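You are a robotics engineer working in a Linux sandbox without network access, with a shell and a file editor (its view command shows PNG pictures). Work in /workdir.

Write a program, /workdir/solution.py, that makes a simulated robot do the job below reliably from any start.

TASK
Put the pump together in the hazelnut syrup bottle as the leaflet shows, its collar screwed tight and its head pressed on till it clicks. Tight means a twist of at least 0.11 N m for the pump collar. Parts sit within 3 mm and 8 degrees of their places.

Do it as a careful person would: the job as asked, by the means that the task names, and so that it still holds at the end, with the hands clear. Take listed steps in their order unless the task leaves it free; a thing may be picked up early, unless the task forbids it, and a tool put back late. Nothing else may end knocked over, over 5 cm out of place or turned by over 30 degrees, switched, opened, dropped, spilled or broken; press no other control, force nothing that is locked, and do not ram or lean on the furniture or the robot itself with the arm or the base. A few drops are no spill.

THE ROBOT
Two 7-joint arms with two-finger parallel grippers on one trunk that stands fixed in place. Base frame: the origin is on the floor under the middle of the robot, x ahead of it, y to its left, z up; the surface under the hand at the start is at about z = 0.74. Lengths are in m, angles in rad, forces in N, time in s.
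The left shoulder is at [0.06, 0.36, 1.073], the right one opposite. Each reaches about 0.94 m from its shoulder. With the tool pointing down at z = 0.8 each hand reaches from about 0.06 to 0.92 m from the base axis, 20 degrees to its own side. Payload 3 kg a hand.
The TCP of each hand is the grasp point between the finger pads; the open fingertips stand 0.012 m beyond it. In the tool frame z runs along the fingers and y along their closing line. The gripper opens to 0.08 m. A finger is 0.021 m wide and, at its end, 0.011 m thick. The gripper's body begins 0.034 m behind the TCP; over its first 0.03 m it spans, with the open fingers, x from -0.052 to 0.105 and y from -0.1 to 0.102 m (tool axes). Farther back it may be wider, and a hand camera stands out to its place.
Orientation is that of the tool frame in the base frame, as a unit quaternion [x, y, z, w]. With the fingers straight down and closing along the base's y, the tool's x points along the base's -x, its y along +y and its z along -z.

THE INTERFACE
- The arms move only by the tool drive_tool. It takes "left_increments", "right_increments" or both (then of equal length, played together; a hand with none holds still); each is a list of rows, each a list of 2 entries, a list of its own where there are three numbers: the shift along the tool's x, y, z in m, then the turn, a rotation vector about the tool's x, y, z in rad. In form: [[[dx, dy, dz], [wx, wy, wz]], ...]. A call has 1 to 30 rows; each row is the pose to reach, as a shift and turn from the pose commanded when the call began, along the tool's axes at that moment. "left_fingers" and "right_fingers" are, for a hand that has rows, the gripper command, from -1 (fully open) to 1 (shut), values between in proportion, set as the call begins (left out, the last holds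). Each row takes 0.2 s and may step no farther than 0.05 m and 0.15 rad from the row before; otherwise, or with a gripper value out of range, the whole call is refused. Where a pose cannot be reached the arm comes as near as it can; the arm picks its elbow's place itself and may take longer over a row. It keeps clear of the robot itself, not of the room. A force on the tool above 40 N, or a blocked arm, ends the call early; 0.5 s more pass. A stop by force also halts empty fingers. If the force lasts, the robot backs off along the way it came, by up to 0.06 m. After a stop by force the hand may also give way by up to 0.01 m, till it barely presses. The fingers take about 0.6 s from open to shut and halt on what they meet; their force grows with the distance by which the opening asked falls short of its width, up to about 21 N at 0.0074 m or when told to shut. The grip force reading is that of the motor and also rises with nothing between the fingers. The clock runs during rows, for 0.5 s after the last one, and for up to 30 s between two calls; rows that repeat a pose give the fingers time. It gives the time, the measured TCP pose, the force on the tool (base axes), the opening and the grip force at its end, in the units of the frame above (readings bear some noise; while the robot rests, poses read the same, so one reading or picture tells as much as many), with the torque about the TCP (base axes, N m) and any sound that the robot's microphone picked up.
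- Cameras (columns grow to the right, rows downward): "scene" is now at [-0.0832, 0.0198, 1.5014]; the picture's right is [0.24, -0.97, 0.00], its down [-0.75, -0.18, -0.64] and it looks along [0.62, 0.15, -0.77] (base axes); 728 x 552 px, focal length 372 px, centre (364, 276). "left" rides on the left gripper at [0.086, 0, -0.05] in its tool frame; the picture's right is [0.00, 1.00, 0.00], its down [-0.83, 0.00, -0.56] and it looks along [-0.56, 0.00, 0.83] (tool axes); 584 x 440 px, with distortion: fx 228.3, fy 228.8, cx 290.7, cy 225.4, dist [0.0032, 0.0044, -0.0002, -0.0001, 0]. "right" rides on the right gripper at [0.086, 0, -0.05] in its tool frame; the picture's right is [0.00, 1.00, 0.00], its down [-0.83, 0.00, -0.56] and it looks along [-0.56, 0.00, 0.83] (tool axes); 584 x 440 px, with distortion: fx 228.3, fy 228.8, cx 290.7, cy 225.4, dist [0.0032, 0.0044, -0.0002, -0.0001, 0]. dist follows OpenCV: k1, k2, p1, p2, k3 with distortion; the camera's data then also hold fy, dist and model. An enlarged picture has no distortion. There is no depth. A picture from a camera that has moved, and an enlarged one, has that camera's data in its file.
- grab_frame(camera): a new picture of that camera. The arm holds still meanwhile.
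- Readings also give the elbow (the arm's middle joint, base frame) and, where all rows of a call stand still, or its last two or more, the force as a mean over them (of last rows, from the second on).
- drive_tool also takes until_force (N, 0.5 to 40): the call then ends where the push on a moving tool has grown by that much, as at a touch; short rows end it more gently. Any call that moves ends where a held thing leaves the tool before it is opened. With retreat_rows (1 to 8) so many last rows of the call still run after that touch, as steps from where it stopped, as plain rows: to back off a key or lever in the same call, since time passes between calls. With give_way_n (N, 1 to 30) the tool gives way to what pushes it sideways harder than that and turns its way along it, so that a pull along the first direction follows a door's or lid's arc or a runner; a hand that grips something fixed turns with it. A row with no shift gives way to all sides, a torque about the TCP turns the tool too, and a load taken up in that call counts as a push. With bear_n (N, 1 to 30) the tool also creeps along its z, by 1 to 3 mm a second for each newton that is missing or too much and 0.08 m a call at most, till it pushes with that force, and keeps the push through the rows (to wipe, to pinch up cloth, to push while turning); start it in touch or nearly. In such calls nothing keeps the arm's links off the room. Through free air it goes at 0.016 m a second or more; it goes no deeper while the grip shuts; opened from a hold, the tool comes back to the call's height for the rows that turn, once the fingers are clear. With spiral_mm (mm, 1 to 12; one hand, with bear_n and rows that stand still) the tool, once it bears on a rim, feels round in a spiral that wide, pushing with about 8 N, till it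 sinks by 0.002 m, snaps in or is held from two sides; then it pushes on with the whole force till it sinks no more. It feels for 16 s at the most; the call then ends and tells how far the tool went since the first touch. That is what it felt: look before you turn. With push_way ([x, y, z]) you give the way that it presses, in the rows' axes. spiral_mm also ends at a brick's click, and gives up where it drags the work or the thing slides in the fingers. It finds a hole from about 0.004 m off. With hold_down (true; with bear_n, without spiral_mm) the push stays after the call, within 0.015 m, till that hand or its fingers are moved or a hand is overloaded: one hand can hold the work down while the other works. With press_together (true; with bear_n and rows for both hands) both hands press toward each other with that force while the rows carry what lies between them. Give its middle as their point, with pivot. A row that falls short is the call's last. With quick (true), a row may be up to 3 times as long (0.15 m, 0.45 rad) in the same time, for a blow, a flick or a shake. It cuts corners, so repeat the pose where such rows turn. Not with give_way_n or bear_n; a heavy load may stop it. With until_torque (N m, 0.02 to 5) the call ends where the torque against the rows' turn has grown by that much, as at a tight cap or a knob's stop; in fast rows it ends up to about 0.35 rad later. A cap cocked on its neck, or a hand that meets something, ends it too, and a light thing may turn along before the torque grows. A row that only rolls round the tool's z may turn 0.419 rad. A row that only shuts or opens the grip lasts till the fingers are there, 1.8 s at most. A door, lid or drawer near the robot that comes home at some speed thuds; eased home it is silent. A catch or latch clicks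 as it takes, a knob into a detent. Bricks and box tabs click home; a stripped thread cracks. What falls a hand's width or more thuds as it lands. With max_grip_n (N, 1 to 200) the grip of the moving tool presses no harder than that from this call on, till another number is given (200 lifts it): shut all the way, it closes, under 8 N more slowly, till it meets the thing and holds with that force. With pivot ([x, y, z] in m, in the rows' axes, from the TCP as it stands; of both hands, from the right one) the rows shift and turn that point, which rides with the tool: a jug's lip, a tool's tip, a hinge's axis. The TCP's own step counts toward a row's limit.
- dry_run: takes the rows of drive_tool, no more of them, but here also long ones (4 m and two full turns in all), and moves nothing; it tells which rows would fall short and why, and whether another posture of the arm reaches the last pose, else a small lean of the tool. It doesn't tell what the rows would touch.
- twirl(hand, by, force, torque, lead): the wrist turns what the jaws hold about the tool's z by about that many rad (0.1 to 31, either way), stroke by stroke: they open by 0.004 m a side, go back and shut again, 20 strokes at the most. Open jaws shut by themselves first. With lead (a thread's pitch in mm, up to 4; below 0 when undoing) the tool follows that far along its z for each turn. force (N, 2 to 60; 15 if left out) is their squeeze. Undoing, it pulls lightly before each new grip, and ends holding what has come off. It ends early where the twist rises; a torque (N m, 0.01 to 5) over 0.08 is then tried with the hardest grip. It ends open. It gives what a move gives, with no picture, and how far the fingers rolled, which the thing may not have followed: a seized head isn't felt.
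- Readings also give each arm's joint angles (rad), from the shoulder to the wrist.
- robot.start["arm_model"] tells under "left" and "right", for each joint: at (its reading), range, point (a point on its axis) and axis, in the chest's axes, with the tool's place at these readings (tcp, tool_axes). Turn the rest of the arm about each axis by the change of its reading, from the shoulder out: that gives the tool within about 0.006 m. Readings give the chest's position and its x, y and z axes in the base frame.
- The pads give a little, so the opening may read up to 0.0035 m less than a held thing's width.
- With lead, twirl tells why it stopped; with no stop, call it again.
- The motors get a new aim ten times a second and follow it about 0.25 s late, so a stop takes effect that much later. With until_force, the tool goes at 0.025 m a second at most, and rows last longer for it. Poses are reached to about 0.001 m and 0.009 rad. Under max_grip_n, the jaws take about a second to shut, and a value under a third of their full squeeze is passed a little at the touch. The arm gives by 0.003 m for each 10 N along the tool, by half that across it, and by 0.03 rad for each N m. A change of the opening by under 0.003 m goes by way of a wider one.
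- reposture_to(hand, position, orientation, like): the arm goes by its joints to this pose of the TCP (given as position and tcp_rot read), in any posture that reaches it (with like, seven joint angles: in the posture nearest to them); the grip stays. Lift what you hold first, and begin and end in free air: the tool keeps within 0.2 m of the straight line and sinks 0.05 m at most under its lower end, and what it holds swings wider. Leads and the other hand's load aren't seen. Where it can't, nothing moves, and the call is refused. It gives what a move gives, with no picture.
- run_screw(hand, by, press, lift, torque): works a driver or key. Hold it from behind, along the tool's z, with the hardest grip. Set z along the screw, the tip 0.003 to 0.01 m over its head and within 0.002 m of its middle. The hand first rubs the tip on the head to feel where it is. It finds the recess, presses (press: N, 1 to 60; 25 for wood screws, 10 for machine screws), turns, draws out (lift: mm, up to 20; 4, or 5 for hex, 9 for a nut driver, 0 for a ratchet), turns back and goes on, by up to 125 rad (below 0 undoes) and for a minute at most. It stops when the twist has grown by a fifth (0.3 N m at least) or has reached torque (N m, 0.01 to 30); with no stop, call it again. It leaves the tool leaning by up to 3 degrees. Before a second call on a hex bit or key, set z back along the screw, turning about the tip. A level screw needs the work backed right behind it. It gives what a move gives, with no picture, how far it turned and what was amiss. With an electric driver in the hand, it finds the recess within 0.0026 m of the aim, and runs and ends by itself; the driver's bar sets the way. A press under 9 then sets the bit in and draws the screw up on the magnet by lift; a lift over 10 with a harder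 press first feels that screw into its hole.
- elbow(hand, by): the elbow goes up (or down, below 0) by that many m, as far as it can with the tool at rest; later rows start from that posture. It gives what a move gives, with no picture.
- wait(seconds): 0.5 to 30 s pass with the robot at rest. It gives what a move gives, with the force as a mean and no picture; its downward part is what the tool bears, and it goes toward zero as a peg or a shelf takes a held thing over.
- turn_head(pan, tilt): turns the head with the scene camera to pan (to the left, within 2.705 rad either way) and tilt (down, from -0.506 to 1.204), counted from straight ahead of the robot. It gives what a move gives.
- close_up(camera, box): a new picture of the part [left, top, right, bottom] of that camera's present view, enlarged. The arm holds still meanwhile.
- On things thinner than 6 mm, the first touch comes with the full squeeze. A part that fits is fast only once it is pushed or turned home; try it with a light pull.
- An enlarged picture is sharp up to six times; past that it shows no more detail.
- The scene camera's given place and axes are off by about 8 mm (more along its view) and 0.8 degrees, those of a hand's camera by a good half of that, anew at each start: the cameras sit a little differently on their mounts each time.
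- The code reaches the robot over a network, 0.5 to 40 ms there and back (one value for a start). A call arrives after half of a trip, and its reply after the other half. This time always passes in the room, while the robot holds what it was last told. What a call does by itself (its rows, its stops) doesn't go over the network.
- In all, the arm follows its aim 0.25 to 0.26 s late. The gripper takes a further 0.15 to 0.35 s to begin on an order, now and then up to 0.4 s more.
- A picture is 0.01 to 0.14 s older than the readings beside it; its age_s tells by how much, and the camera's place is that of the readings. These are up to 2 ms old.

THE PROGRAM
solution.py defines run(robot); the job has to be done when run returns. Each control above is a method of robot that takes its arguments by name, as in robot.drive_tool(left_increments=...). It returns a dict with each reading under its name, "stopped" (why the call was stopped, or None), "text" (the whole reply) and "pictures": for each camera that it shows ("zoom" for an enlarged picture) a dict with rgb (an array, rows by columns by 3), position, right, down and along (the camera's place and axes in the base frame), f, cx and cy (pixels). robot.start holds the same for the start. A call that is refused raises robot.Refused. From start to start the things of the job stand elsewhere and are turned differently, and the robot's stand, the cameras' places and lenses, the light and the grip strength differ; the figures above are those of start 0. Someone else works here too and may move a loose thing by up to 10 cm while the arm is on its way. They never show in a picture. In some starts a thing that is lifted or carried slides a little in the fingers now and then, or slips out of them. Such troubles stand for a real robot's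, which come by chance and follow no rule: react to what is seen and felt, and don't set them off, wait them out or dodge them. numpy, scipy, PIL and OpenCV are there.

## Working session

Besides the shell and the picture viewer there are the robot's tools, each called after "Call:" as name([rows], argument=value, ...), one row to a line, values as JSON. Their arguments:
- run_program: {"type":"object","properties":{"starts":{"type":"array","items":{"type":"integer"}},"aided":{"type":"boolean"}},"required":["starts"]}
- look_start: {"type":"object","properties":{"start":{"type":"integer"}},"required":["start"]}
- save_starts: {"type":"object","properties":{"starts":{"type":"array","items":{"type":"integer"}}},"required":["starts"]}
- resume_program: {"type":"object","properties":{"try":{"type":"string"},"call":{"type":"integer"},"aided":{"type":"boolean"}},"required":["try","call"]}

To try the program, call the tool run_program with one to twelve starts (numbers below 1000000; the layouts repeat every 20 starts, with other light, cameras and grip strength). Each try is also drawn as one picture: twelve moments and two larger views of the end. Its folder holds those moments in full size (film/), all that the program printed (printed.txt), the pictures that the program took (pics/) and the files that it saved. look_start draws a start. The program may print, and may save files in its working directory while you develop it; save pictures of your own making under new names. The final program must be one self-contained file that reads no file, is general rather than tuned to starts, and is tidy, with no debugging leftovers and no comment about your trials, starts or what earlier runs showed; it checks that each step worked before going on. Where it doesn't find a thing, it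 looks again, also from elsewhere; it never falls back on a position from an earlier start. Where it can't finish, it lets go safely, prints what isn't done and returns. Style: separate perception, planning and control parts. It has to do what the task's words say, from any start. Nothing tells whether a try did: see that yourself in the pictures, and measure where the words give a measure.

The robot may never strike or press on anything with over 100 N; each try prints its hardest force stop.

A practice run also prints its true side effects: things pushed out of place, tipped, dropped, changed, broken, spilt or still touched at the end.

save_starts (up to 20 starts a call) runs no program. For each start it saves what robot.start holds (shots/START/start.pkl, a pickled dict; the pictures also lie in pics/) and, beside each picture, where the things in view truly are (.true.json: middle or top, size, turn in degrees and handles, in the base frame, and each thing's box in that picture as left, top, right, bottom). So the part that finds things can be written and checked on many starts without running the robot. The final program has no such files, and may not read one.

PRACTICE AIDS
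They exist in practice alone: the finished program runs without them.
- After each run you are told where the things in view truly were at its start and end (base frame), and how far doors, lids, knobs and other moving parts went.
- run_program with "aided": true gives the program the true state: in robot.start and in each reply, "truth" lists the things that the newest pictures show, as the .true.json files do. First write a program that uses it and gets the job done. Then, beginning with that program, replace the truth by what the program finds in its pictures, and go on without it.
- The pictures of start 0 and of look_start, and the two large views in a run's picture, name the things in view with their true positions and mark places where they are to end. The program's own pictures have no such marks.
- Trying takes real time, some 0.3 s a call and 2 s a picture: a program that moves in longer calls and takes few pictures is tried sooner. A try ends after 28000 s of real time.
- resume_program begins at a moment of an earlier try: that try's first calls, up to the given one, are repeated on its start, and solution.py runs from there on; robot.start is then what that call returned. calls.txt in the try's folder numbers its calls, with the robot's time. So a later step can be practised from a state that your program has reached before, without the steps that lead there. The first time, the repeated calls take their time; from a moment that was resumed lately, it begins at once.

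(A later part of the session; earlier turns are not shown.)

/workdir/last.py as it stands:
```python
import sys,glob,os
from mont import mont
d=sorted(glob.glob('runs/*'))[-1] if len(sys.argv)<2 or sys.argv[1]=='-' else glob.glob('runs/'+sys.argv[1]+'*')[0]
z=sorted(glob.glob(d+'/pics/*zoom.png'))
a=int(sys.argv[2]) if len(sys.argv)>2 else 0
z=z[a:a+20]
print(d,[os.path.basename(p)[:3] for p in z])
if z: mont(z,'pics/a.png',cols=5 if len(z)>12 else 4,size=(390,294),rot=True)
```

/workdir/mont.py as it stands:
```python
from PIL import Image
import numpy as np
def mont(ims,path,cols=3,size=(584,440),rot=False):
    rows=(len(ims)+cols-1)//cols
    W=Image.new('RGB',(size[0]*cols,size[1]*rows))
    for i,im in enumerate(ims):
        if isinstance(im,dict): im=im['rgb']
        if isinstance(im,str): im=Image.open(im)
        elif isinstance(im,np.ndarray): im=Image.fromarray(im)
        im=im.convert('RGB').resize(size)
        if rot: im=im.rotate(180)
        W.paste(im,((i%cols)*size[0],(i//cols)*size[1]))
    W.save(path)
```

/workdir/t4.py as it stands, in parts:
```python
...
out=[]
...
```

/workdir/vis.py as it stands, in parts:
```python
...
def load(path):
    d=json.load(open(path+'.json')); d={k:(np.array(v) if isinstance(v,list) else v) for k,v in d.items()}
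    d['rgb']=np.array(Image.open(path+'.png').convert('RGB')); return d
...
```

Call:
run_program(starts=[31,32,33,34,35,36,37,38,39], aided=true)

```text
start 31: the program ran to its end; ended at 16 s after 38 calls; force stops 0; side effects: none; picture: runs/017_start31/film.png
truly, at the start (base frame, m): hazelnut syrup bottle middle [0.409, -0.203, 0.812], turned 158.0 degrees; pump barrel middle [0.448, 0.037, 0.825], turned -76.0 degrees; pump spring middle [0.506, -0.151, 0.758], turned 138.0 degrees; pump plunger middle [0.56, -0.102, 0.767], turned -15.0 degrees; pump collar middle [0.49, 0.111, 0.756], turned -120.0 degrees; pump head middle [0.353, -0.047, 0.753], turned -50.0 degrees; drying stand middle [0.467, -0.039, 0.773], turned -76.0 degrees; pump leaflet middle [0.754, -0.017, 0.873], turned -80.0 degrees
truly, at the end (base frame, m): hazelnut syrup bottle middle [0.409, -0.203, 0.812], turned 158.0 degrees; pump barrel middle [0.448, 0.037, 0.825], turned -76.0 degrees; pump spring middle [0.506, -0.151, 0.758], turned 138.0 degrees; pump plunger middle [0.56, -0.102, 0.767], turned -15.0 degrees; pump collar middle [0.49, 0.111, 0.756], turned -120.0 degrees; pump head middle [0.353, -0.047, 0.753], turned -50.0 degrees; drying stand middle [0.467, -0.039, 0.773], turned -76.0 degrees; worn burr middle [0.36, 0.41, 0.752], turned -70.0 degrees; scrap tray middle [0.51, 0.41, 0.754], turned -90.0 degrees

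start 32: the program ran to its end; ended at 16 s after 38 calls; force stops 0; side effects: none; picture: runs/017_start32/film.png
truly, at the start (base frame, m): hazelnut syrup bottle middle [0.495, -0.206, 0.812], turned -6.0 degrees; pump barrel middle [0.616, -0.009, 0.825], turned -79.0 degrees; pump spring middle [0.383, 0.128, 0.758], turned 166.0 degrees; pump plunger middle [0.603, 0.078, 0.767], turned 58.0 degrees; pump collar middle [0.366, -0.085, 0.756], turned -47.0 degrees; pump head middle [0.611, 0.171, 0.753], turned -179.0 degrees; pump leaflet middle [0.831, -0.047, 0.873], turned -98.0 degrees; drying stand middle [0.631, -0.086, 0.773], turned -79.0 degrees; green espresso cup middle [0.505, -0.685, 0.771], turned -110.0 degrees
truly, at the end (base frame, m): hazelnut syrup bottle middle [0.495, -0.206, 0.812], turned -6.0 degrees; pump barrel middle [0.616, -0.009, 0.825], turned -79.0 degrees; pump spring middle [0.383, 0.128, 0.758], turned 166.0 degrees; pump plunger middle [0.603, 0.078, 0.767], turned 58.0 degrees; pump collar middle [0.366, -0.085, 0.756], turned -47.0 degrees; pump head middle [0.611, 0.171, 0.753], turned -179.0 degrees

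start 33: the program ran to its end; ended at 15 s after 38 calls; force stops 0; side effects: none; picture: runs/017_start33/film.png
truly, at the start (base frame, m): hazelnut syrup bottle middle [0.375, -0.004, 0.812], turned -174.0 degrees; pump barrel middle [0.486, 0.094, 0.825], turned -88.0 degrees; pump spring middle [0.447, -0.188, 0.758], turned -150.0 degrees; pump plunger middle [0.397, -0.172, 0.767], turned -48.0 degrees; pump collar middle [0.417, 0.184, 0.756], turned 16.0 degrees; pump head middle [0.637, 0.001, 0.753], turned 134.0 degrees; pump leaflet middle [0.787, 0.012, 0.873], turned -90.0 degrees; drying stand middle [0.489, 0.016, 0.773], turned -88.0 degrees; scrap tray middle [0.56, 0.46, 0.754], turned -90.0 degrees; worn burr middle [0.41, 0.46, 0.752], turned -70.0 degrees
truly, at the end (base frame, m): hazelnut syrup bottle middle [0.375, -0.004, 0.812], turned -174.0 degrees; pump barrel middle [0.486, 0.094, 0.825], turned -88.0 degrees; pump spring middle [0.447, -0.188, 0.758], turned -150.0 degrees; pump plunger middle [0.397, -0.172, 0.767], turned -48.0 degrees; pump collar middle [0.417, 0.184, 0.756], turned 16.0 degrees; pump head middle [0.637, 0.001, 0.753], turned 134.0 degrees; drying stand middle [0.489, 0.016, 0.773], turned -88.0 degrees

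start 34: the program ran to its end; ended at 18 s after 38 calls; force stops 0; side effects: none; picture: runs/017_start34/film.png
truly, at the start (base frame, m): hazelnut syrup bottle middle [0.456, -0.218, 0.812], turned -93.0 degrees; pump barrel middle [0.552, -0.042, 0.825], turned -93.0 degrees; pump spring middle [0.482, -0.13, 0.758], turned -92.0 degrees; pump plunger middle [0.447, -0.15, 0.767], turned 9.0 degrees; pump collar middle [0.648, -0.181, 0.756], turned -6.0 degrees; pump head middle [0.486, 0.082, 0.753], turned -63.0 degrees; drying stand middle [0.548, -0.12, 0.773], turned -93.0 degrees
truly, at the end (base frame, m): hazelnut syrup bottle middle [0.456, -0.218, 0.812], turned -93.0 degrees; pump barrel middle [0.552, -0.042, 0.825], turned -93.0 degrees; pump spring middle [0.482, -0.13, 0.758], turned -92.0 degrees; pump plunger middle [0.447, -0.15, 0.767], turned 9.0 degrees; pump collar middle [0.648, -0.181, 0.756], turned -6.0 degrees; pump head middle [0.486, 0.082, 0.753], turned -63.0 degrees; drying stand middle [0.548, -0.12, 0.773], turned -93.0 degrees; worn burr middle [0.46, 0.41, 0.752], turned -70.0 degrees

start 35: the program ran to its end; ended at 15 s after 38 calls; force stops 0; side effects: none; picture: runs/017_start35/film.png
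truly, at the start (base frame, m): hazelnut syrup bottle middle [0.533, -0.1, 0.812], turned 147.0 degrees; pump barrel middle [0.635, 0.107, 0.825], turned -73.0 degrees; pump spring middle [0.429, -0.047, 0.758], turned 140.0 degrees; pump plunger middle [0.692, -0.018, 0.779], turned -28.0 degrees; pump collar middle [0.541, 0.205, 0.756], turned -11.0 degrees; pump head middle [0.391, 0.049, 0.753], turned -155.0 degrees; drying stand middle [0.658, 0.032, 0.773], turned -73.0 degrees; pump leaflet middle [0.878, -0.102, 0.873], turned -95.0 degrees; worn burr middle [0.46, 0.51, 0.752], turned -70.0 degrees; scrap tray middle [0.61, 0.51, 0.754], turned -90.0 degrees
truly, at the end (base frame, m): hazelnut syrup bottle middle [0.533, -0.1, 0.812], turned 147.0 degrees; pump barrel middle [0.635, 0.107, 0.825], turned -73.0 degrees; pump spring middle [0.429, -0.047, 0.758], turned 140.0 degrees; pump plunger middle [0.692, -0.018, 0.779], turned -28.0 degrees; pump collar middle [0.541, 0.205, 0.756], turned -11.0 degrees; pump head middle [0.391, 0.049, 0.753], turned -155.0 degrees

start 36: the program ran to its end; ended at 16 s after 38 calls; force stops 0; side effects: none; picture: runs/017_start36/film.png
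truly, at the start (base frame, m): hazelnut syrup bottle middle [0.446, -0.13, 0.812], turned 107.0 degrees; pump barrel middle [0.574, 0.067, 0.825], turned -82.0 degrees; pump spring middle [0.523, 0.167, 0.758], turned 176.0 degrees; pump plunger middle [0.508, -0.044, 0.767], turned -127.0 degrees; pump collar middle [0.415, 0.007, 0.756], turned 35.0 degrees; pump head middle [0.658, -0.003, 0.753], turned 102.0 degrees; drying stand middle [0.585, -0.01, 0.773], turned -82.0 degrees; scrap tray middle [0.61, 0.46, 0.754], turned -90.0 degrees; worn burr middle [0.46, 0.46, 0.752], turned -70.0 degrees
truly, at the end (base frame, m): hazelnut syrup bottle middle [0.446, -0.13, 0.812], turned 107.0 degrees; pump barrel middle [0.574, 0.067, 0.825], turned -82.0 degrees; pump spring middle [0.523, 0.167, 0.758], turned 176.0 degrees; pump plunger middle [0.508, -0.044, 0.767], turned -127.0 degrees; pump collar middle [0.415, 0.007, 0.756], turned 35.0 degrees; pump head middle [0.658, -0.003, 0.753], turned 102.0 degrees; drying stand middle [0.585, -0.01, 0.773], turned -82.0 degrees

start 37: the program ran to its end; ended at 16 s after 38 calls; force stops 0; side effects: none; picture: runs/017_start37/film.png
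truly, at the start (base frame, m): hazelnut syrup bottle middle [0.493, -0.122, 0.812], turned -18.0 degrees; pump barrel middle [0.642, 0.123, 0.825], turned -79.0 degrees; pump spring middle [0.688, 0.12, 0.758], turned 44.0 degrees; pump plunger middle [0.647, -0.073, 0.767], turned -87.0 degrees; pump collar middle [0.489, 0.085, 0.756], turned -6.0 degrees; pump head middle [0.47, -0.03, 0.753], turned -156.0 degrees; drying stand middle [0.657, 0.046, 0.773], turned -79.0 degrees
truly, at the end (base frame, m): hazelnut syrup bottle middle [0.493, -0.122, 0.812], turned -18.0 degrees; pump barrel middle [0.642, 0.123, 0.825], turned -79.0 degrees; pump spring middle [0.688, 0.12, 0.758], turned 44.0 degrees; pump plunger middle [0.647, -0.073, 0.767], turned -87.0 degrees; pump collar middle [0.489, 0.085, 0.756], turned -6.0 degrees; pump head middle [0.47, -0.03, 0.753], turned -156.0 degrees

start 38: the program ran to its end; ended at 15 s after 38 calls; force stops 0; side effects: none; picture: runs/017_start38/film.png
truly, at the start (base frame, m): hazelnut syrup bottle middle [0.61, -0.26, 0.812], turned -135.0 degrees; pump barrel middle [0.541, 0.019, 0.825], turned -59.0 degrees; pump spring middle [0.483, -0.273, 0.758], turned -84.0 degrees; pump plunger middle [0.376, -0.112, 0.767], turned -117.0 degrees; pump collar middle [0.392, -0.256, 0.756], turned -93.0 degrees; pump head middle [0.403, 0.038, 0.753], turned 120.0 degrees; drying stand middle [0.581, -0.048, 0.773], turned -59.0 degrees; blue espresso cup middle [0.44, -0.74, 0.771], turned -85.0 degrees; green espresso cup middle [0.555, -0.735, 0.771], turned -110.0 degrees
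truly, at the end (base frame, m): hazelnut syrup bottle middle [0.61, -0.26, 0.812], turned -135.0 degrees; pump barrel middle [0.541, 0.019, 0.825], turned -59.0 degrees; pump spring middle [0.483, -0.273, 0.758], turned -84.0 degrees; pump plunger middle [0.376, -0.112, 0.767], turned -117.0 degrees; pump collar middle [0.392, -0.256, 0.756], turned -93.0 degrees; pump head middle [0.403, 0.038, 0.753], turned 120.0 degrees; worn burr middle [0.46, 0.41, 0.752], turned -70.0 degrees; drying stand middle [0.581, -0.048, 0.773], turned -59.0 degrees

start 39: the program ran to its end; ended at 14 s after 38 calls; force stops 0; side effects: none; picture: runs/017_start39/film.png
truly, at the start (base frame, m): hazelnut syrup bottle middle [0.4, -0.096, 0.812], turned 53.0 degrees; pump barrel middle [0.472, 0.219, 0.825], turned -92.0 degrees; pump spring middle [0.493, 0.125, 0.77], turned -133.0 degrees; pump plunger middle [0.504, 0.173, 0.779], turned 120.0 degrees; pump collar middle [0.547, -0.052, 0.756], turned -89.0 degrees; pump head middle [0.583, 0.232, 0.753], turned -85.0 degrees; pump leaflet middle [0.778, -0.013, 0.873], turned -76.0 degrees; drying stand middle [0.47, 0.141, 0.773], turned -92.0 degrees
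truly, at the end (base frame, m): hazelnut syrup bottle middle [0.4, -0.096, 0.812], turned 53.0 degrees; pump barrel middle [0.472, 0.219, 0.825], turned -92.0 degrees; pump spring middle [0.493, 0.125, 0.77], turned -133.0 degrees; pump plunger middle [0.504, 0.173, 0.779], turned 120.0 degrees; pump collar middle [0.547, -0.052, 0.756], turned -89.0 degrees; pump head middle [0.583, 0.232, 0.753], turned -85.0 degrees; drying stand middle [0.47, 0.141, 0.773], turned -92.0 degrees
```

```bash
cd /workdir; mkdir -p data; for s in $(seq 20 39); do cp runs/01[567]_start$s/out.pkl data/s$s.pkl; done; python -c "
from mont import mont; import glob,pickle
O=[pickle.load(open('data/s%d.pkl'%s,'rb')) for s in range(20,40)]
mont([o['wide'][s]['pictures'][s] for o in O[:10] for s in ('left','right')],'pics/a.png',cols=4,size=(480,362),rot=True)
mont([o['wide'][s]['pictures'][s] for o in O[10:] for s in ('left','right')],'pics/b.png',cols=4,size=(480,362),rot=True)"
```

```text
(no output)
```

View /workdir/pics/a.png

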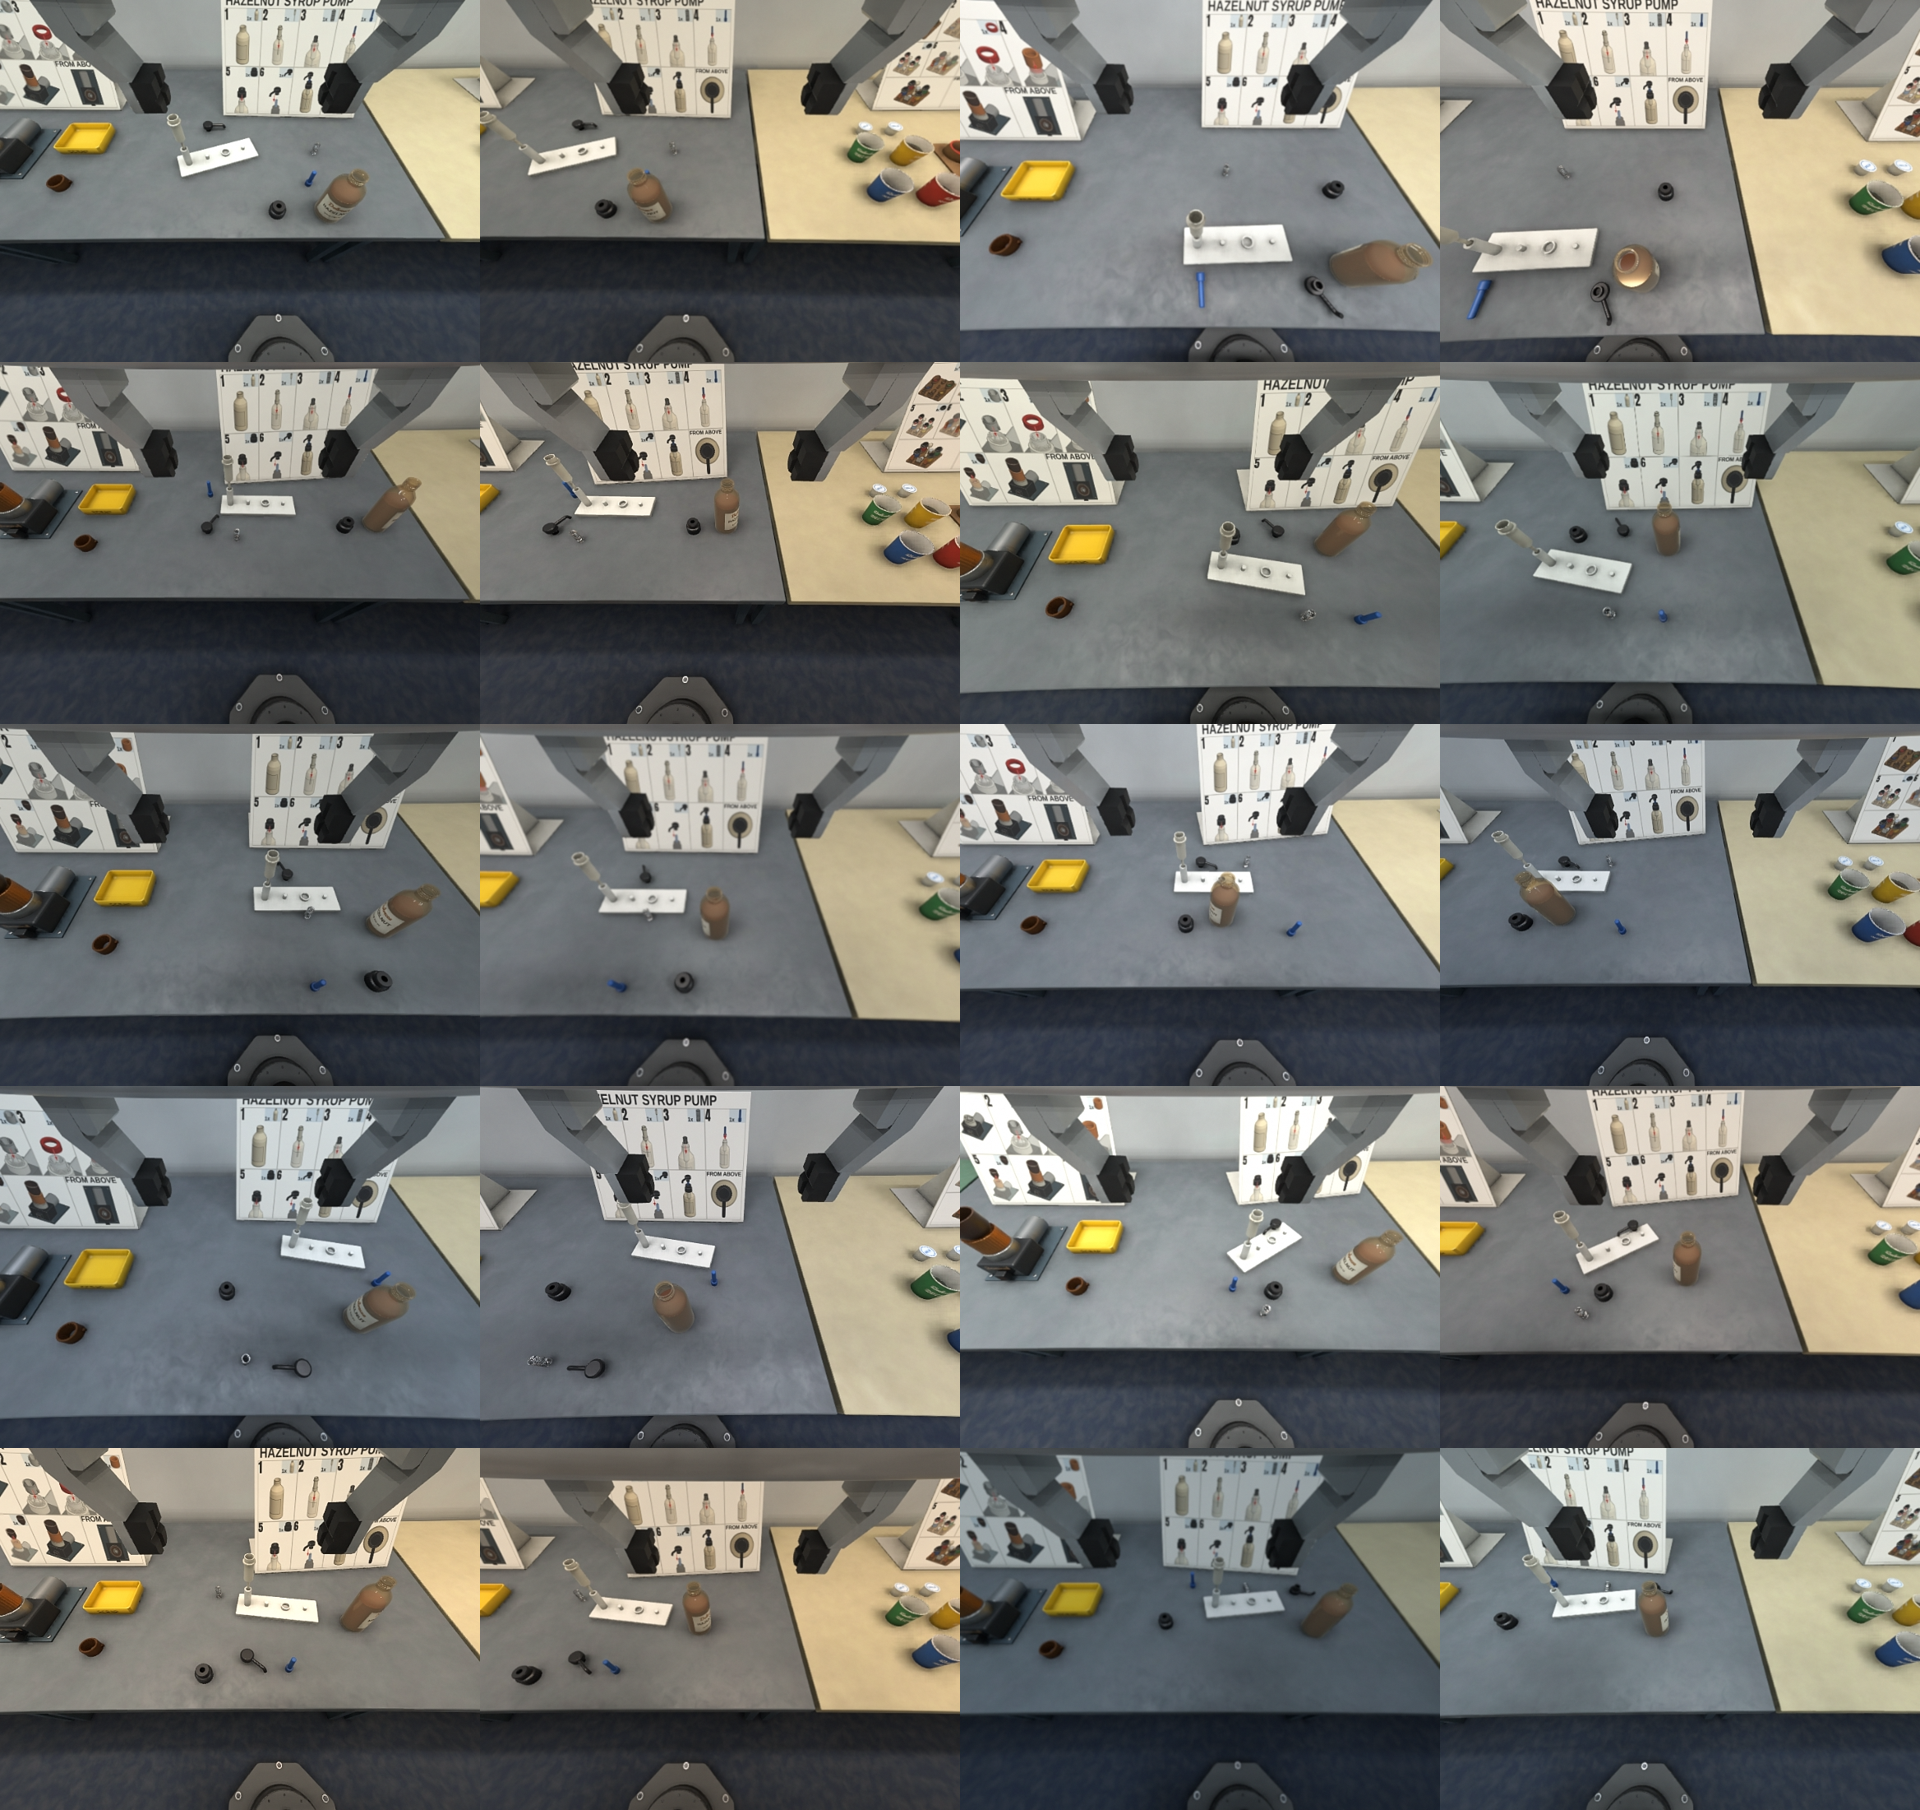

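View /workdir/pics/b.png

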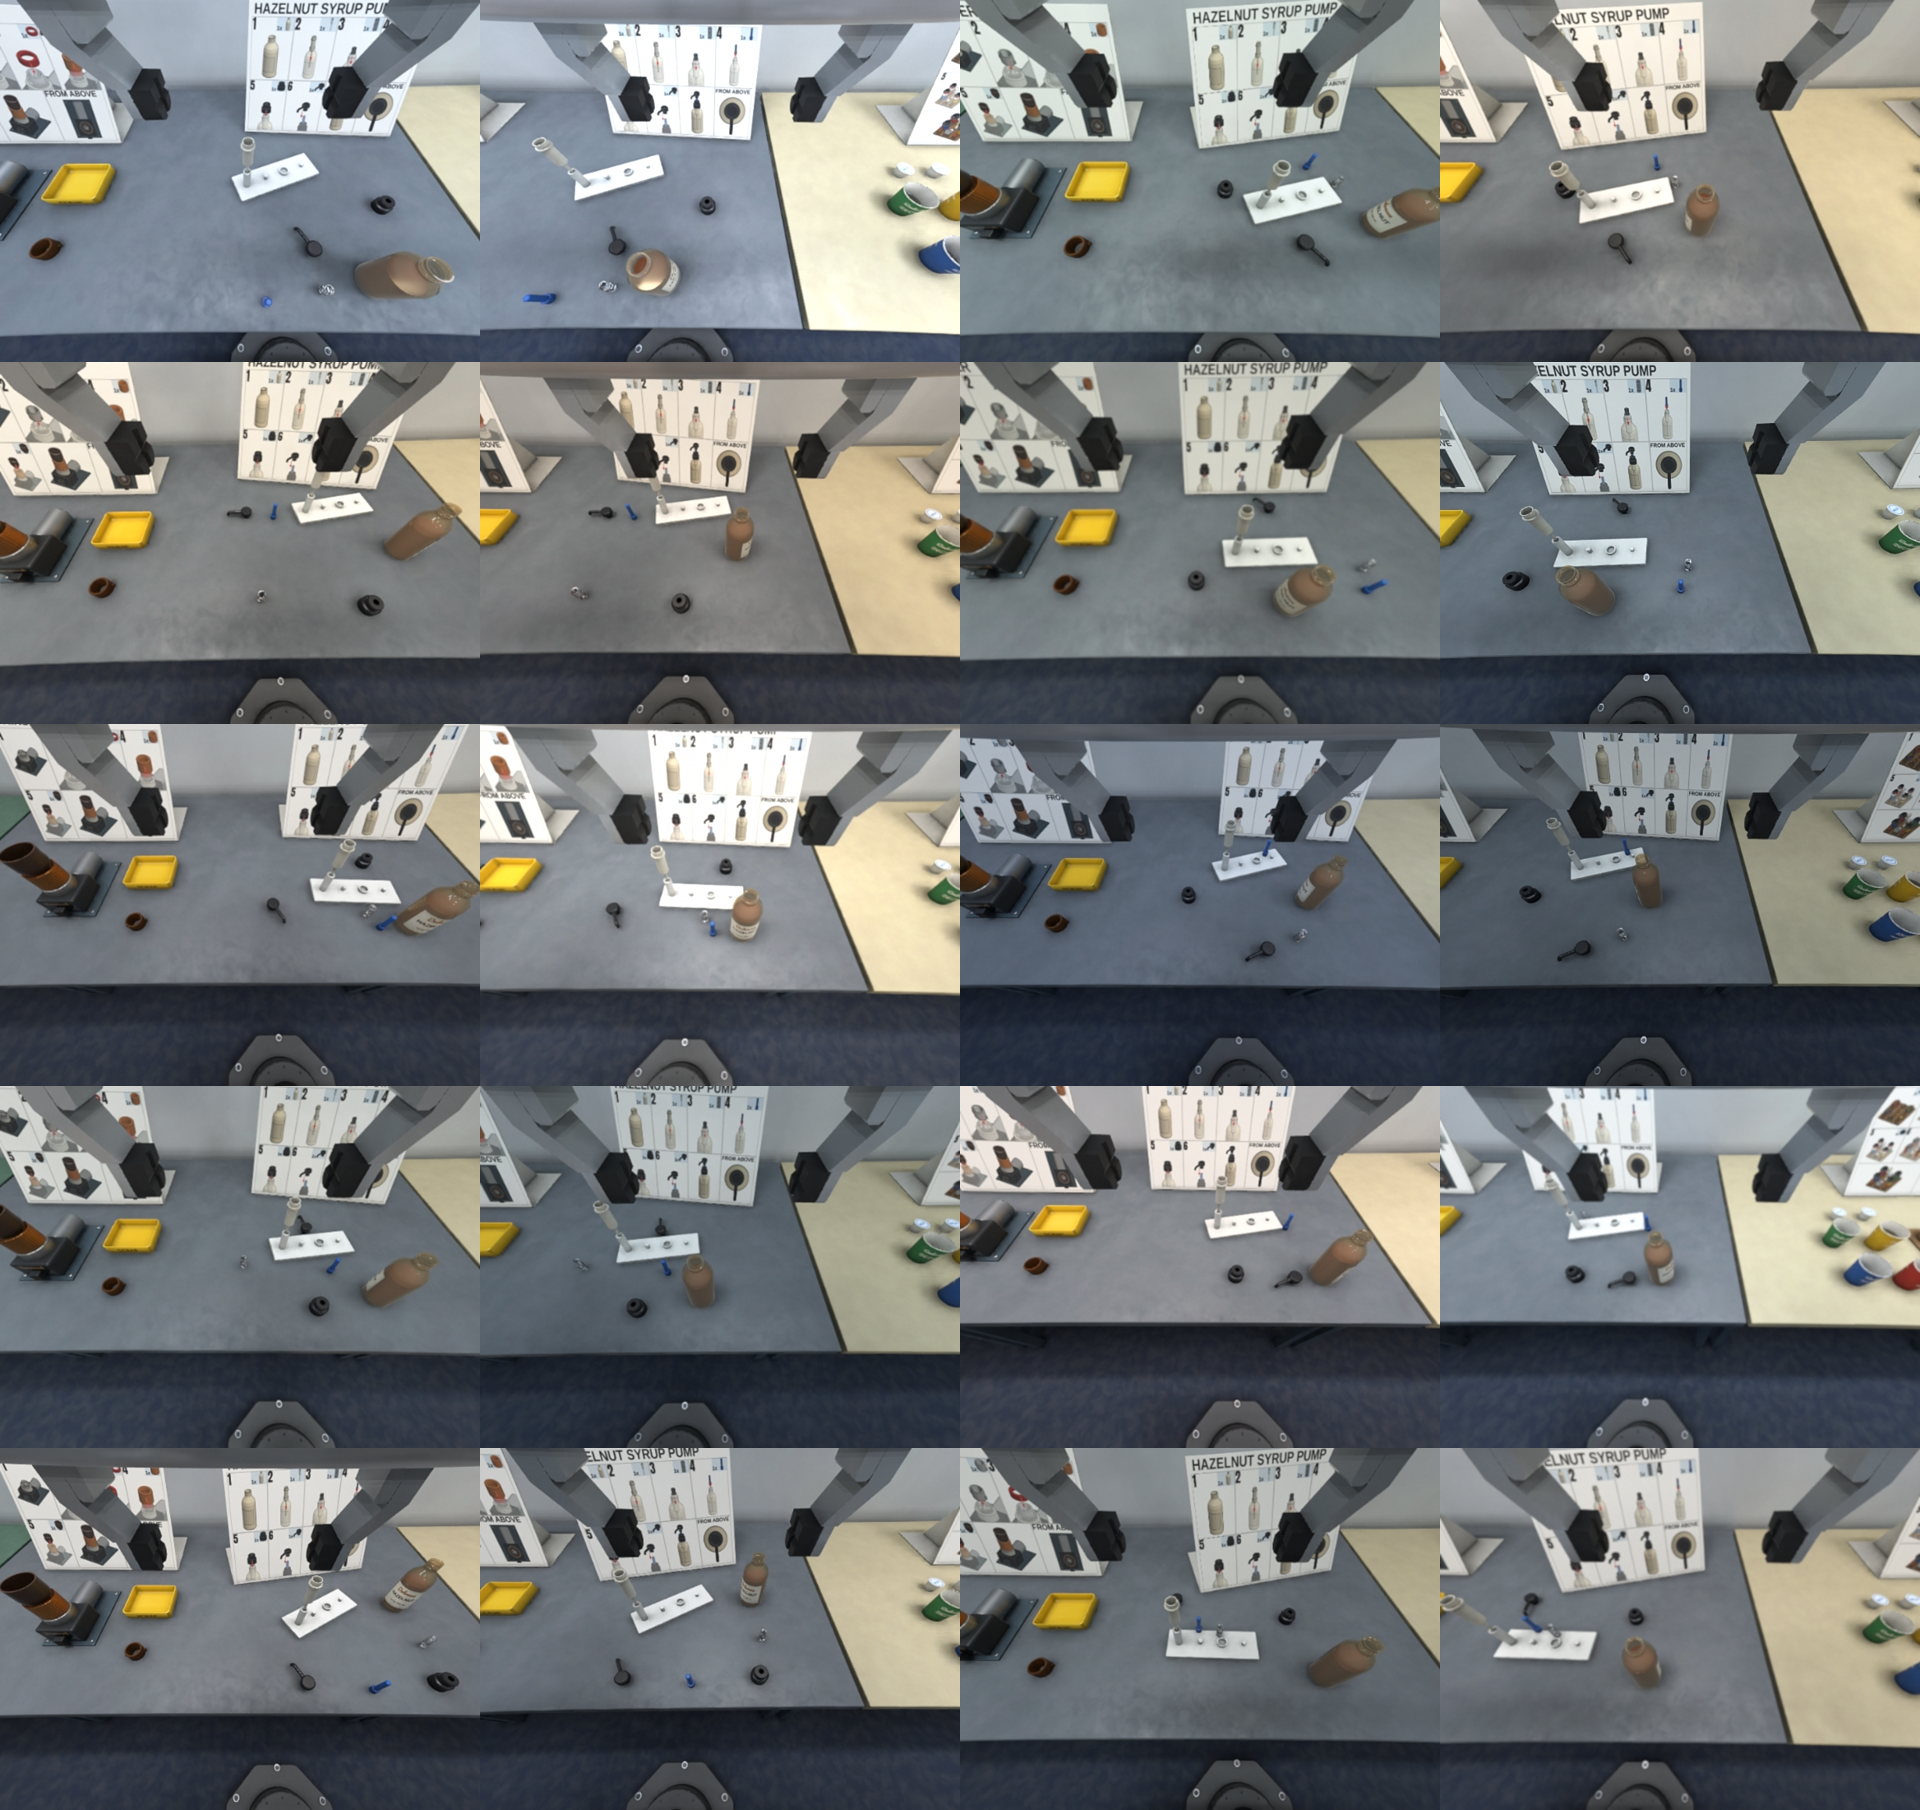

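```bash
cd /workdir; python - <<'E'
import pickle,numpy as np
from scipy.spatial.transform import Rotation as Rot
np.set_printoptions(precision=4,suppress=True,linewidth=200)
for s in (20,21,25,33):
    o=pickle.load(open(f'data/s{s}.pkl','rb'))
    for side in('left','right'):
        r=o['calib'][side][0]; z=r['pictures']['zoom']; R=Rot.from_quat(r[side+'_tcp_rot']).as_matrix()
        w=o['wide'][side]['pictures'][side]
        print(s,side,R.T@(np.array(z['position'])-r[side+'_position']),R.T@z['along'],z['rgb'].shape,z['f'],z['cx'],z['cy'],z.get('fy'),'|',w['f'],w['fy'],w['cx'],w['cy'],w['dist'])
print(list(r.keys()),list(z.keys()))
o=pickle.load(open('runs/007_start16/out.pkl','rb')); print(type(o),o.keys() if isinstance(o,dict) else len(o))
E
cat t4.py | head -60
```

```text
from vis import *
import pickle
o=pickle.load(open('runs/007_start16/out.pkl','rb'))
out=[]
for e in o:
    if e['name']=='wide': W=View(e['pic']); continue
    Z=View(e['pic']); k=Z.f[0]/W.f[0]
    if e['name'] not in('drying stand','hazelnut syrup bottle','pump collar'): continue
    rotd=Rot.from_matrix(W.R.T@Z.R).as_rotvec()*1e3; dp=(Z.p-W.p)*1e3
    Z.R=W.R; Z.p=W.p
    uv=np.stack(np.meshgrid(np.arange(Z.w),np.arange(Z.h)),-1).astype(float)
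    a=sample(W.rgb.mean(2).astype(np.float32),W.project(W.p+Z.rays(uv))); b=cv2.GaussianBlur(Z.rgb.mean(2).astype(np.float32),(0,0),k*0.5)
    M=np.eye(2,3,dtype=np.float32); cc,M=cv2.findTransformECC(b,a,M,cv2.MOTION_TRANSLATION,(3,50,1e-5))
    print(e['name'][:8],round(k,2),np.round(M[:,2],2),'expected if edge convention',round(0.5-0.5*k,2),round(cc,3),np.round(rotd,2),np.round(dp,2))Traceback (most recent call last):
  File "<stdin>", line 7, in <module>
KeyError: 'left_tcp_rot'
```

```bash
cd /workdir; python - <<'E'
import pickle,numpy as np
from scipy.spatial.transform import Rotation as Rot
np.set_printoptions(precision=4,suppress=True,linewidth=200)
for s in (20,21,25,33):
    o=pickle.load(open(f'data/s{s}.pkl','rb'))
    for side in('left','right'):
        r=o['start']; z=o['calib'][side][0]['pictures']['zoom']; R=Rot.from_quat(r[side+'_tcp_rot']).as_matrix()
        w=r['pictures'][side]
        print(s,side,R.T@(np.array(w['position'])-r[side+'_position']),R.T@w['along'],z['rgb'].shape,z['f'],z['cx'],z['cy'],z.get('fy'),'|',w['f'],w['fy'],w['cx'],w['cy'],w['dist'])
r=o['calib'][side][0]; print(list(r.keys()),list(z.keys()),r['text']); print(list(o['wide']['left'].keys()), z['right'],z['position'])
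o=pickle.load(open('runs/007_start16/out.pkl','rb')); print([(e['name'],list(e.keys())) for e in o][:5],len(o))
from mont import mont
mont([e['pic'] for e in o if e['name'] in('pump spring','pump head')],'pics/a.png',cols=3,rot=True)
E
```

```text
20 left [ 0.0858  0.0009 -0.0513] [-0.5612  0.0002  0.8277] (443, 584, 3) 576.9 479.5 -97.5 None | 228.3 228.8 290.7 225.4 [ 0.0032  0.0044 -0.0002 -0.0001  0.    ]
20 right [ 0.0863 -0.0002 -0.0505] [-0.5612 -0.0002  0.8277] (443, 584, 3) 576.9 479.5 -97.5 None | 228.3 228.8 290.7 225.4 [ 0.0032  0.0044 -0.0002 -0.0001  0.    ]
21 left [ 0.0866  0.0006 -0.0511] [-0.5609  0.0006  0.8279] (443, 584, 3) 576.9 479.5 -97.5 None | 228.3 228.8 290.7 225.4 [ 0.0032  0.0044 -0.0002 -0.0001  0.    ]
21 right [ 0.0865 -0.0001 -0.0504] [-0.561   0.0006  0.8279] (443, 584, 3) 576.9 479.5 -97.5 None | 228.3 228.8 290.7 225.4 [ 0.0032  0.0044 -0.0002 -0.0001  0.    ]
25 left [ 0.0868  0.0004 -0.0511] [-0.5627  0.0003  0.8266] (443, 584, 3) 576.9 479.5 -97.5 None | 228.3 228.8 290.7 225.4 [ 0.0032  0.0044 -0.0002 -0.0001  0.    ]
25 right [ 0.0862  0.0001 -0.0504] [-0.5627  0.0006  0.8267] (443, 584, 3) 576.9 479.5 -97.5 None | 228.3 228.8 290.7 225.4 [ 0.0032  0.0044 -0.0002 -0.0001  0.    ]
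33 left [ 0.0857  0.0005 -0.0506] [-0.5629  0.0011  0.8265] (443, 584, 3) 576.9 479.5 -97.5 None | 228.3 228.8 290.7 225.4 [ 0.0032  0.0044 -0.0002 -0.0001  0.    ]
33 right [ 0.0863 -0.0004 -0.0507] [-0.5632  0.0009  0.8264] (443, 584, 3) 576.9 479.5 -97.5 None | 228.3 228.8 290.7 225.4 [ 0.0032  0.0044 -0.0002 -0.0001  0.    ]
['stopped', 'text', '2.53 times; it has an f, cx and cy of its own', 'truth', 'pictures'] ['position', 'right', 'down', 'along', 'f', 'cx', 'cy', 'age_s', 'rgb'] 2.53 times; it has an f, cx and cy of its own
['stopped', 'text', 'taken', 'truth', 'pictures'] [-0.0002  1.      0.0012] [ 0.2641 -0.1697  1.1419]
[('wide', ['name', 'side', 'pic', 'mount', 'r']), ('hazelnut syrup bottle', ['name', 'side', 'pic', 'mount', 'truth']), ('pump barrel', ['name', 'side', 'pic', 'mount', 'truth']), ('pump spring', ['name', 'side', 'pic', 'mount', 'truth']), ('pump plunger', ['name', 'side', 'pic', 'mount', 'truth'])] 56
```

View /workdir/pics/a.png

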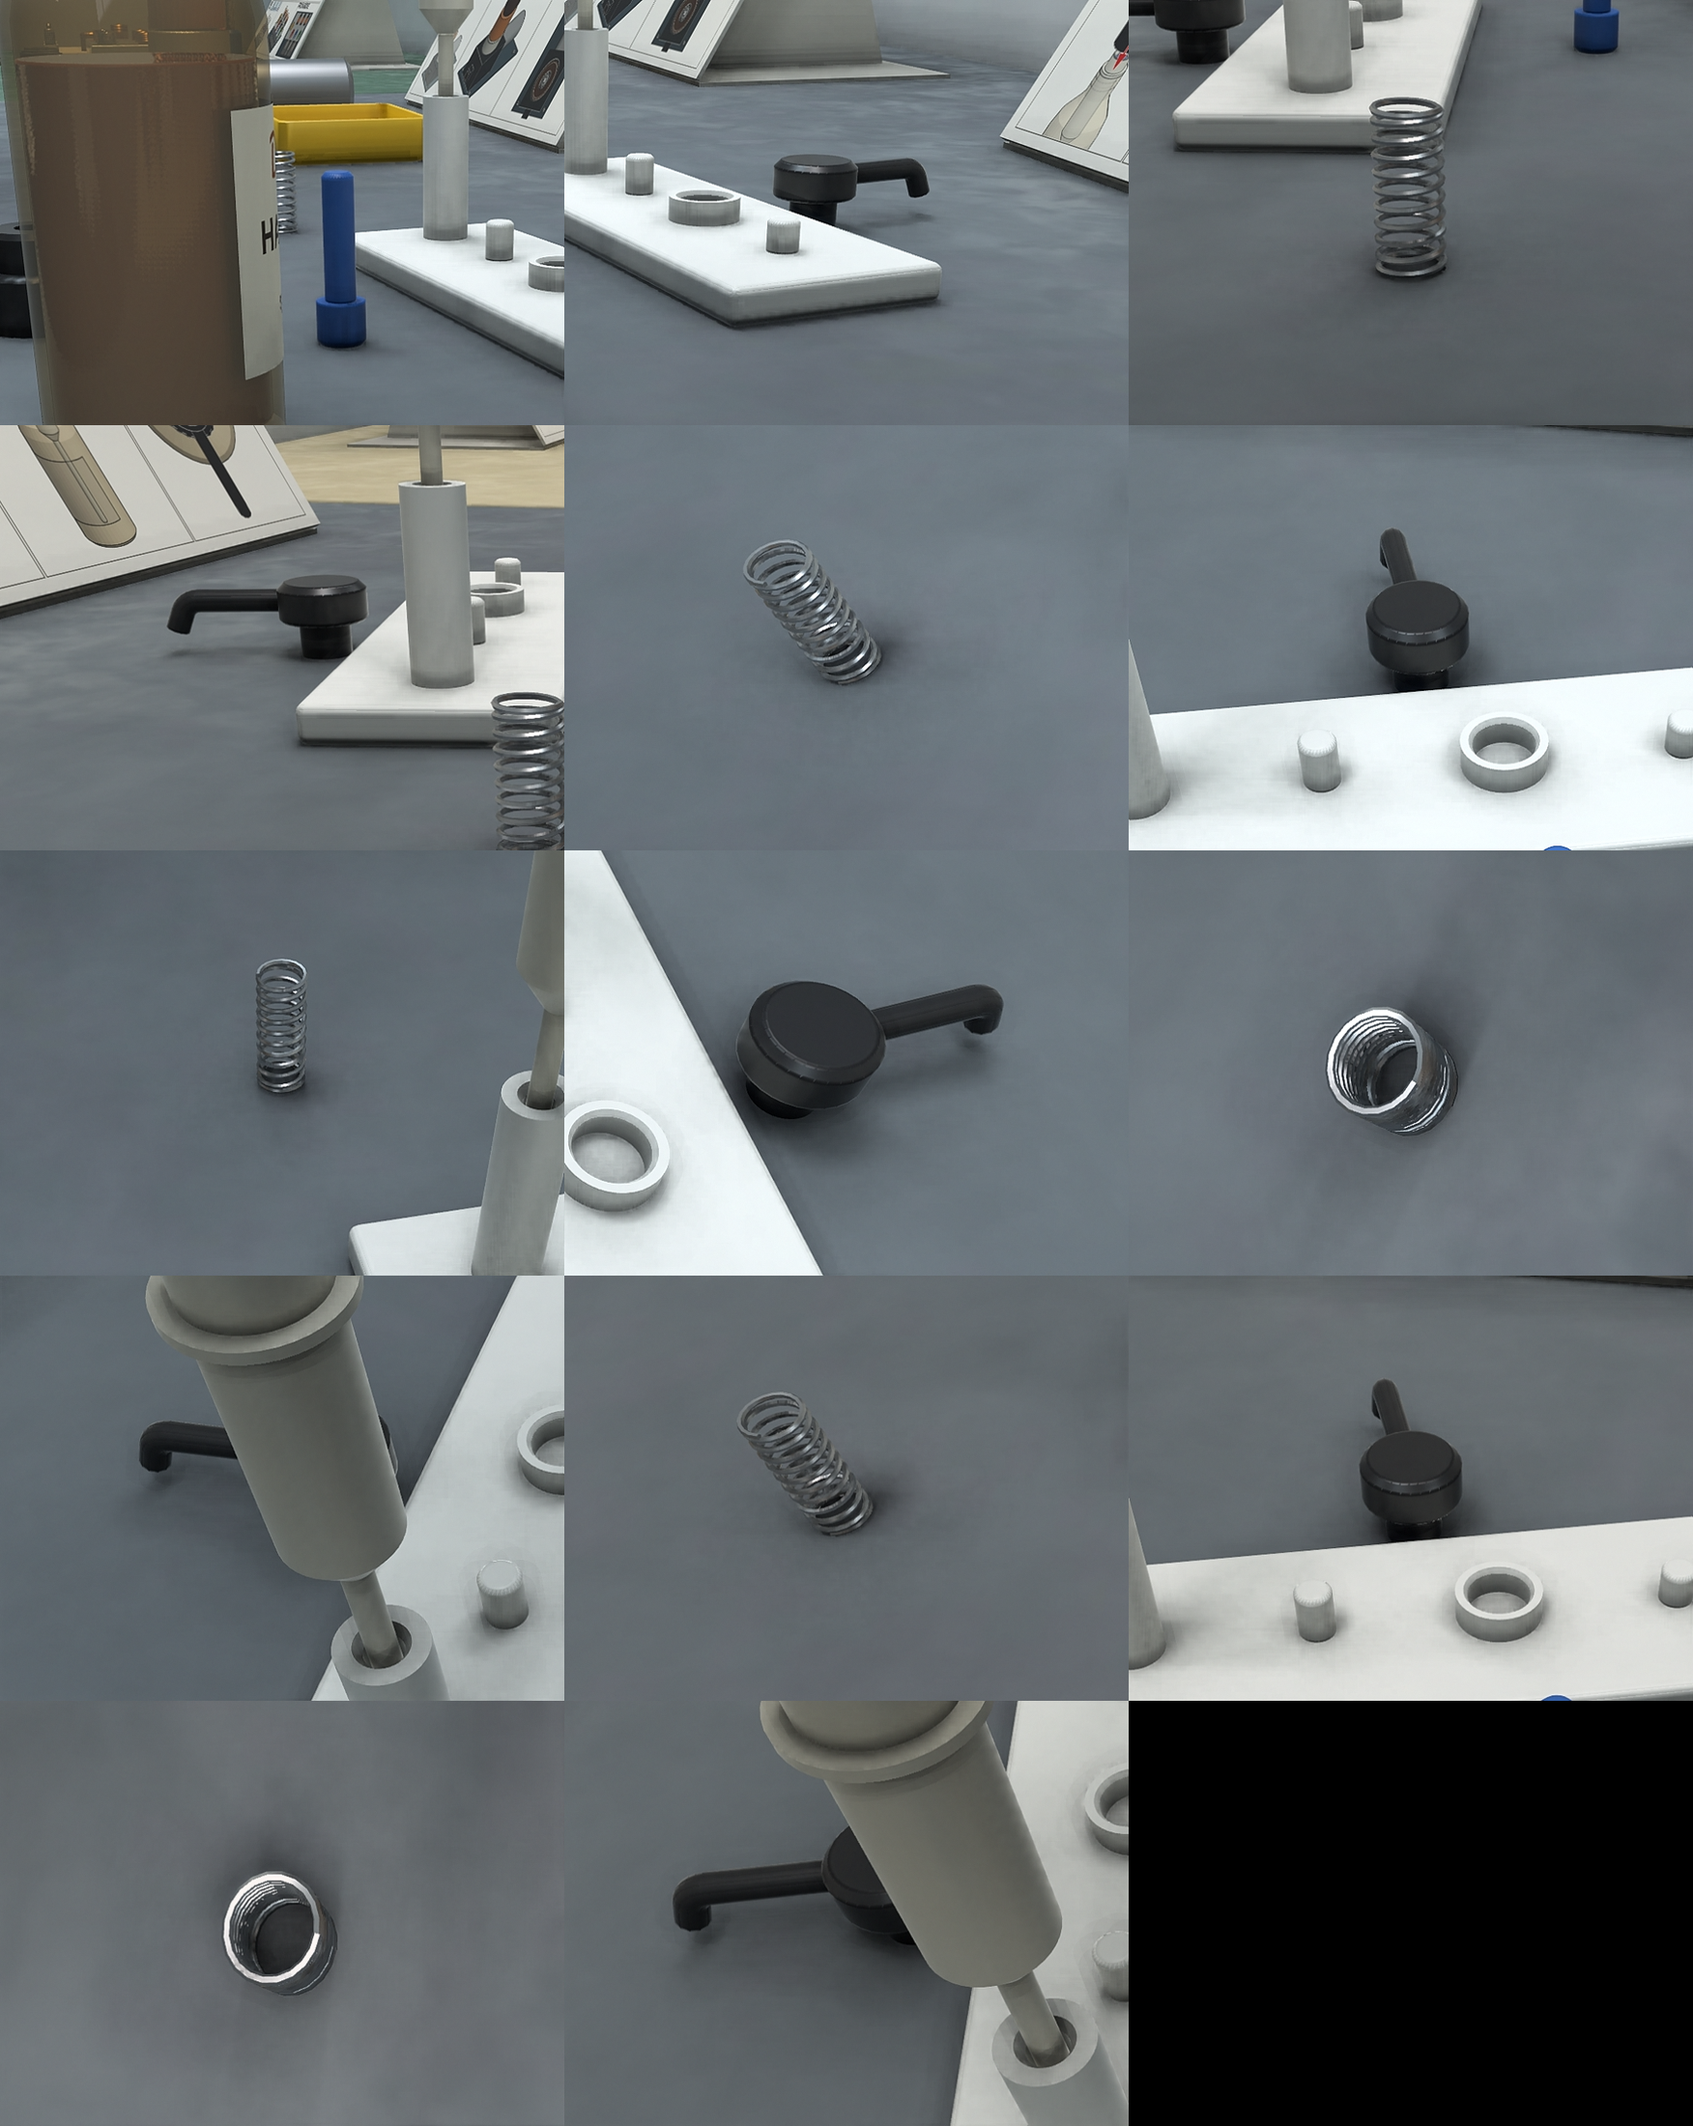

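```bash
cd /workdir; python - <<'E'
import pickle,numpy as np,cv2,glob
from PIL import Image
o=pickle.load(open('runs/007_start16/out.pkl','rb'))
S=[e for e in o if e['name']=='pump spring']
a=S[1]['pic']['rgb'][::-1,::-1][85:300,220:360]; b=S[3]['pic']['rgb'][::-1,::-1][80:295,220:360]
print(sorted(glob.glob('runs/008_start16/pics/*zoom.png')))
Image.fromarray(cv2.resize(np.hstack([a,b]),None,fx=4,fy=4,interpolation=cv2.INTER_CUBIC)).save('pics/b.png')
E
python last.py 008
```

```text
['runs/008_start16/pics/022_zoom.png', 'runs/008_start16/pics/028_zoom.png', 'runs/008_start16/pics/032_zoom.png', 'runs/008_start16/pics/036_zoom.png', 'runs/008_start16/pics/060_zoom.png', 'runs/008_start16/pics/062_zoom.png', 'runs/008_start16/pics/065_zoom.png', 'runs/008_start16/pics/070_zoom.png', 'runs/008_start16/pics/072_zoom.png', 'runs/008_start16/pics/091_zoom.png', 'runs/008_start16/pics/093_zoom.png', 'runs/008_start16/pics/097_zoom.png', 'runs/008_start16/pics/101_zoom.png', 'runs/008_start16/pics/103_zoom.png']
runs/008_start16 ['022', '028', '032', '036', '060', '062', '065', '070', '072', '091', '093', '097', '101', '103']
```

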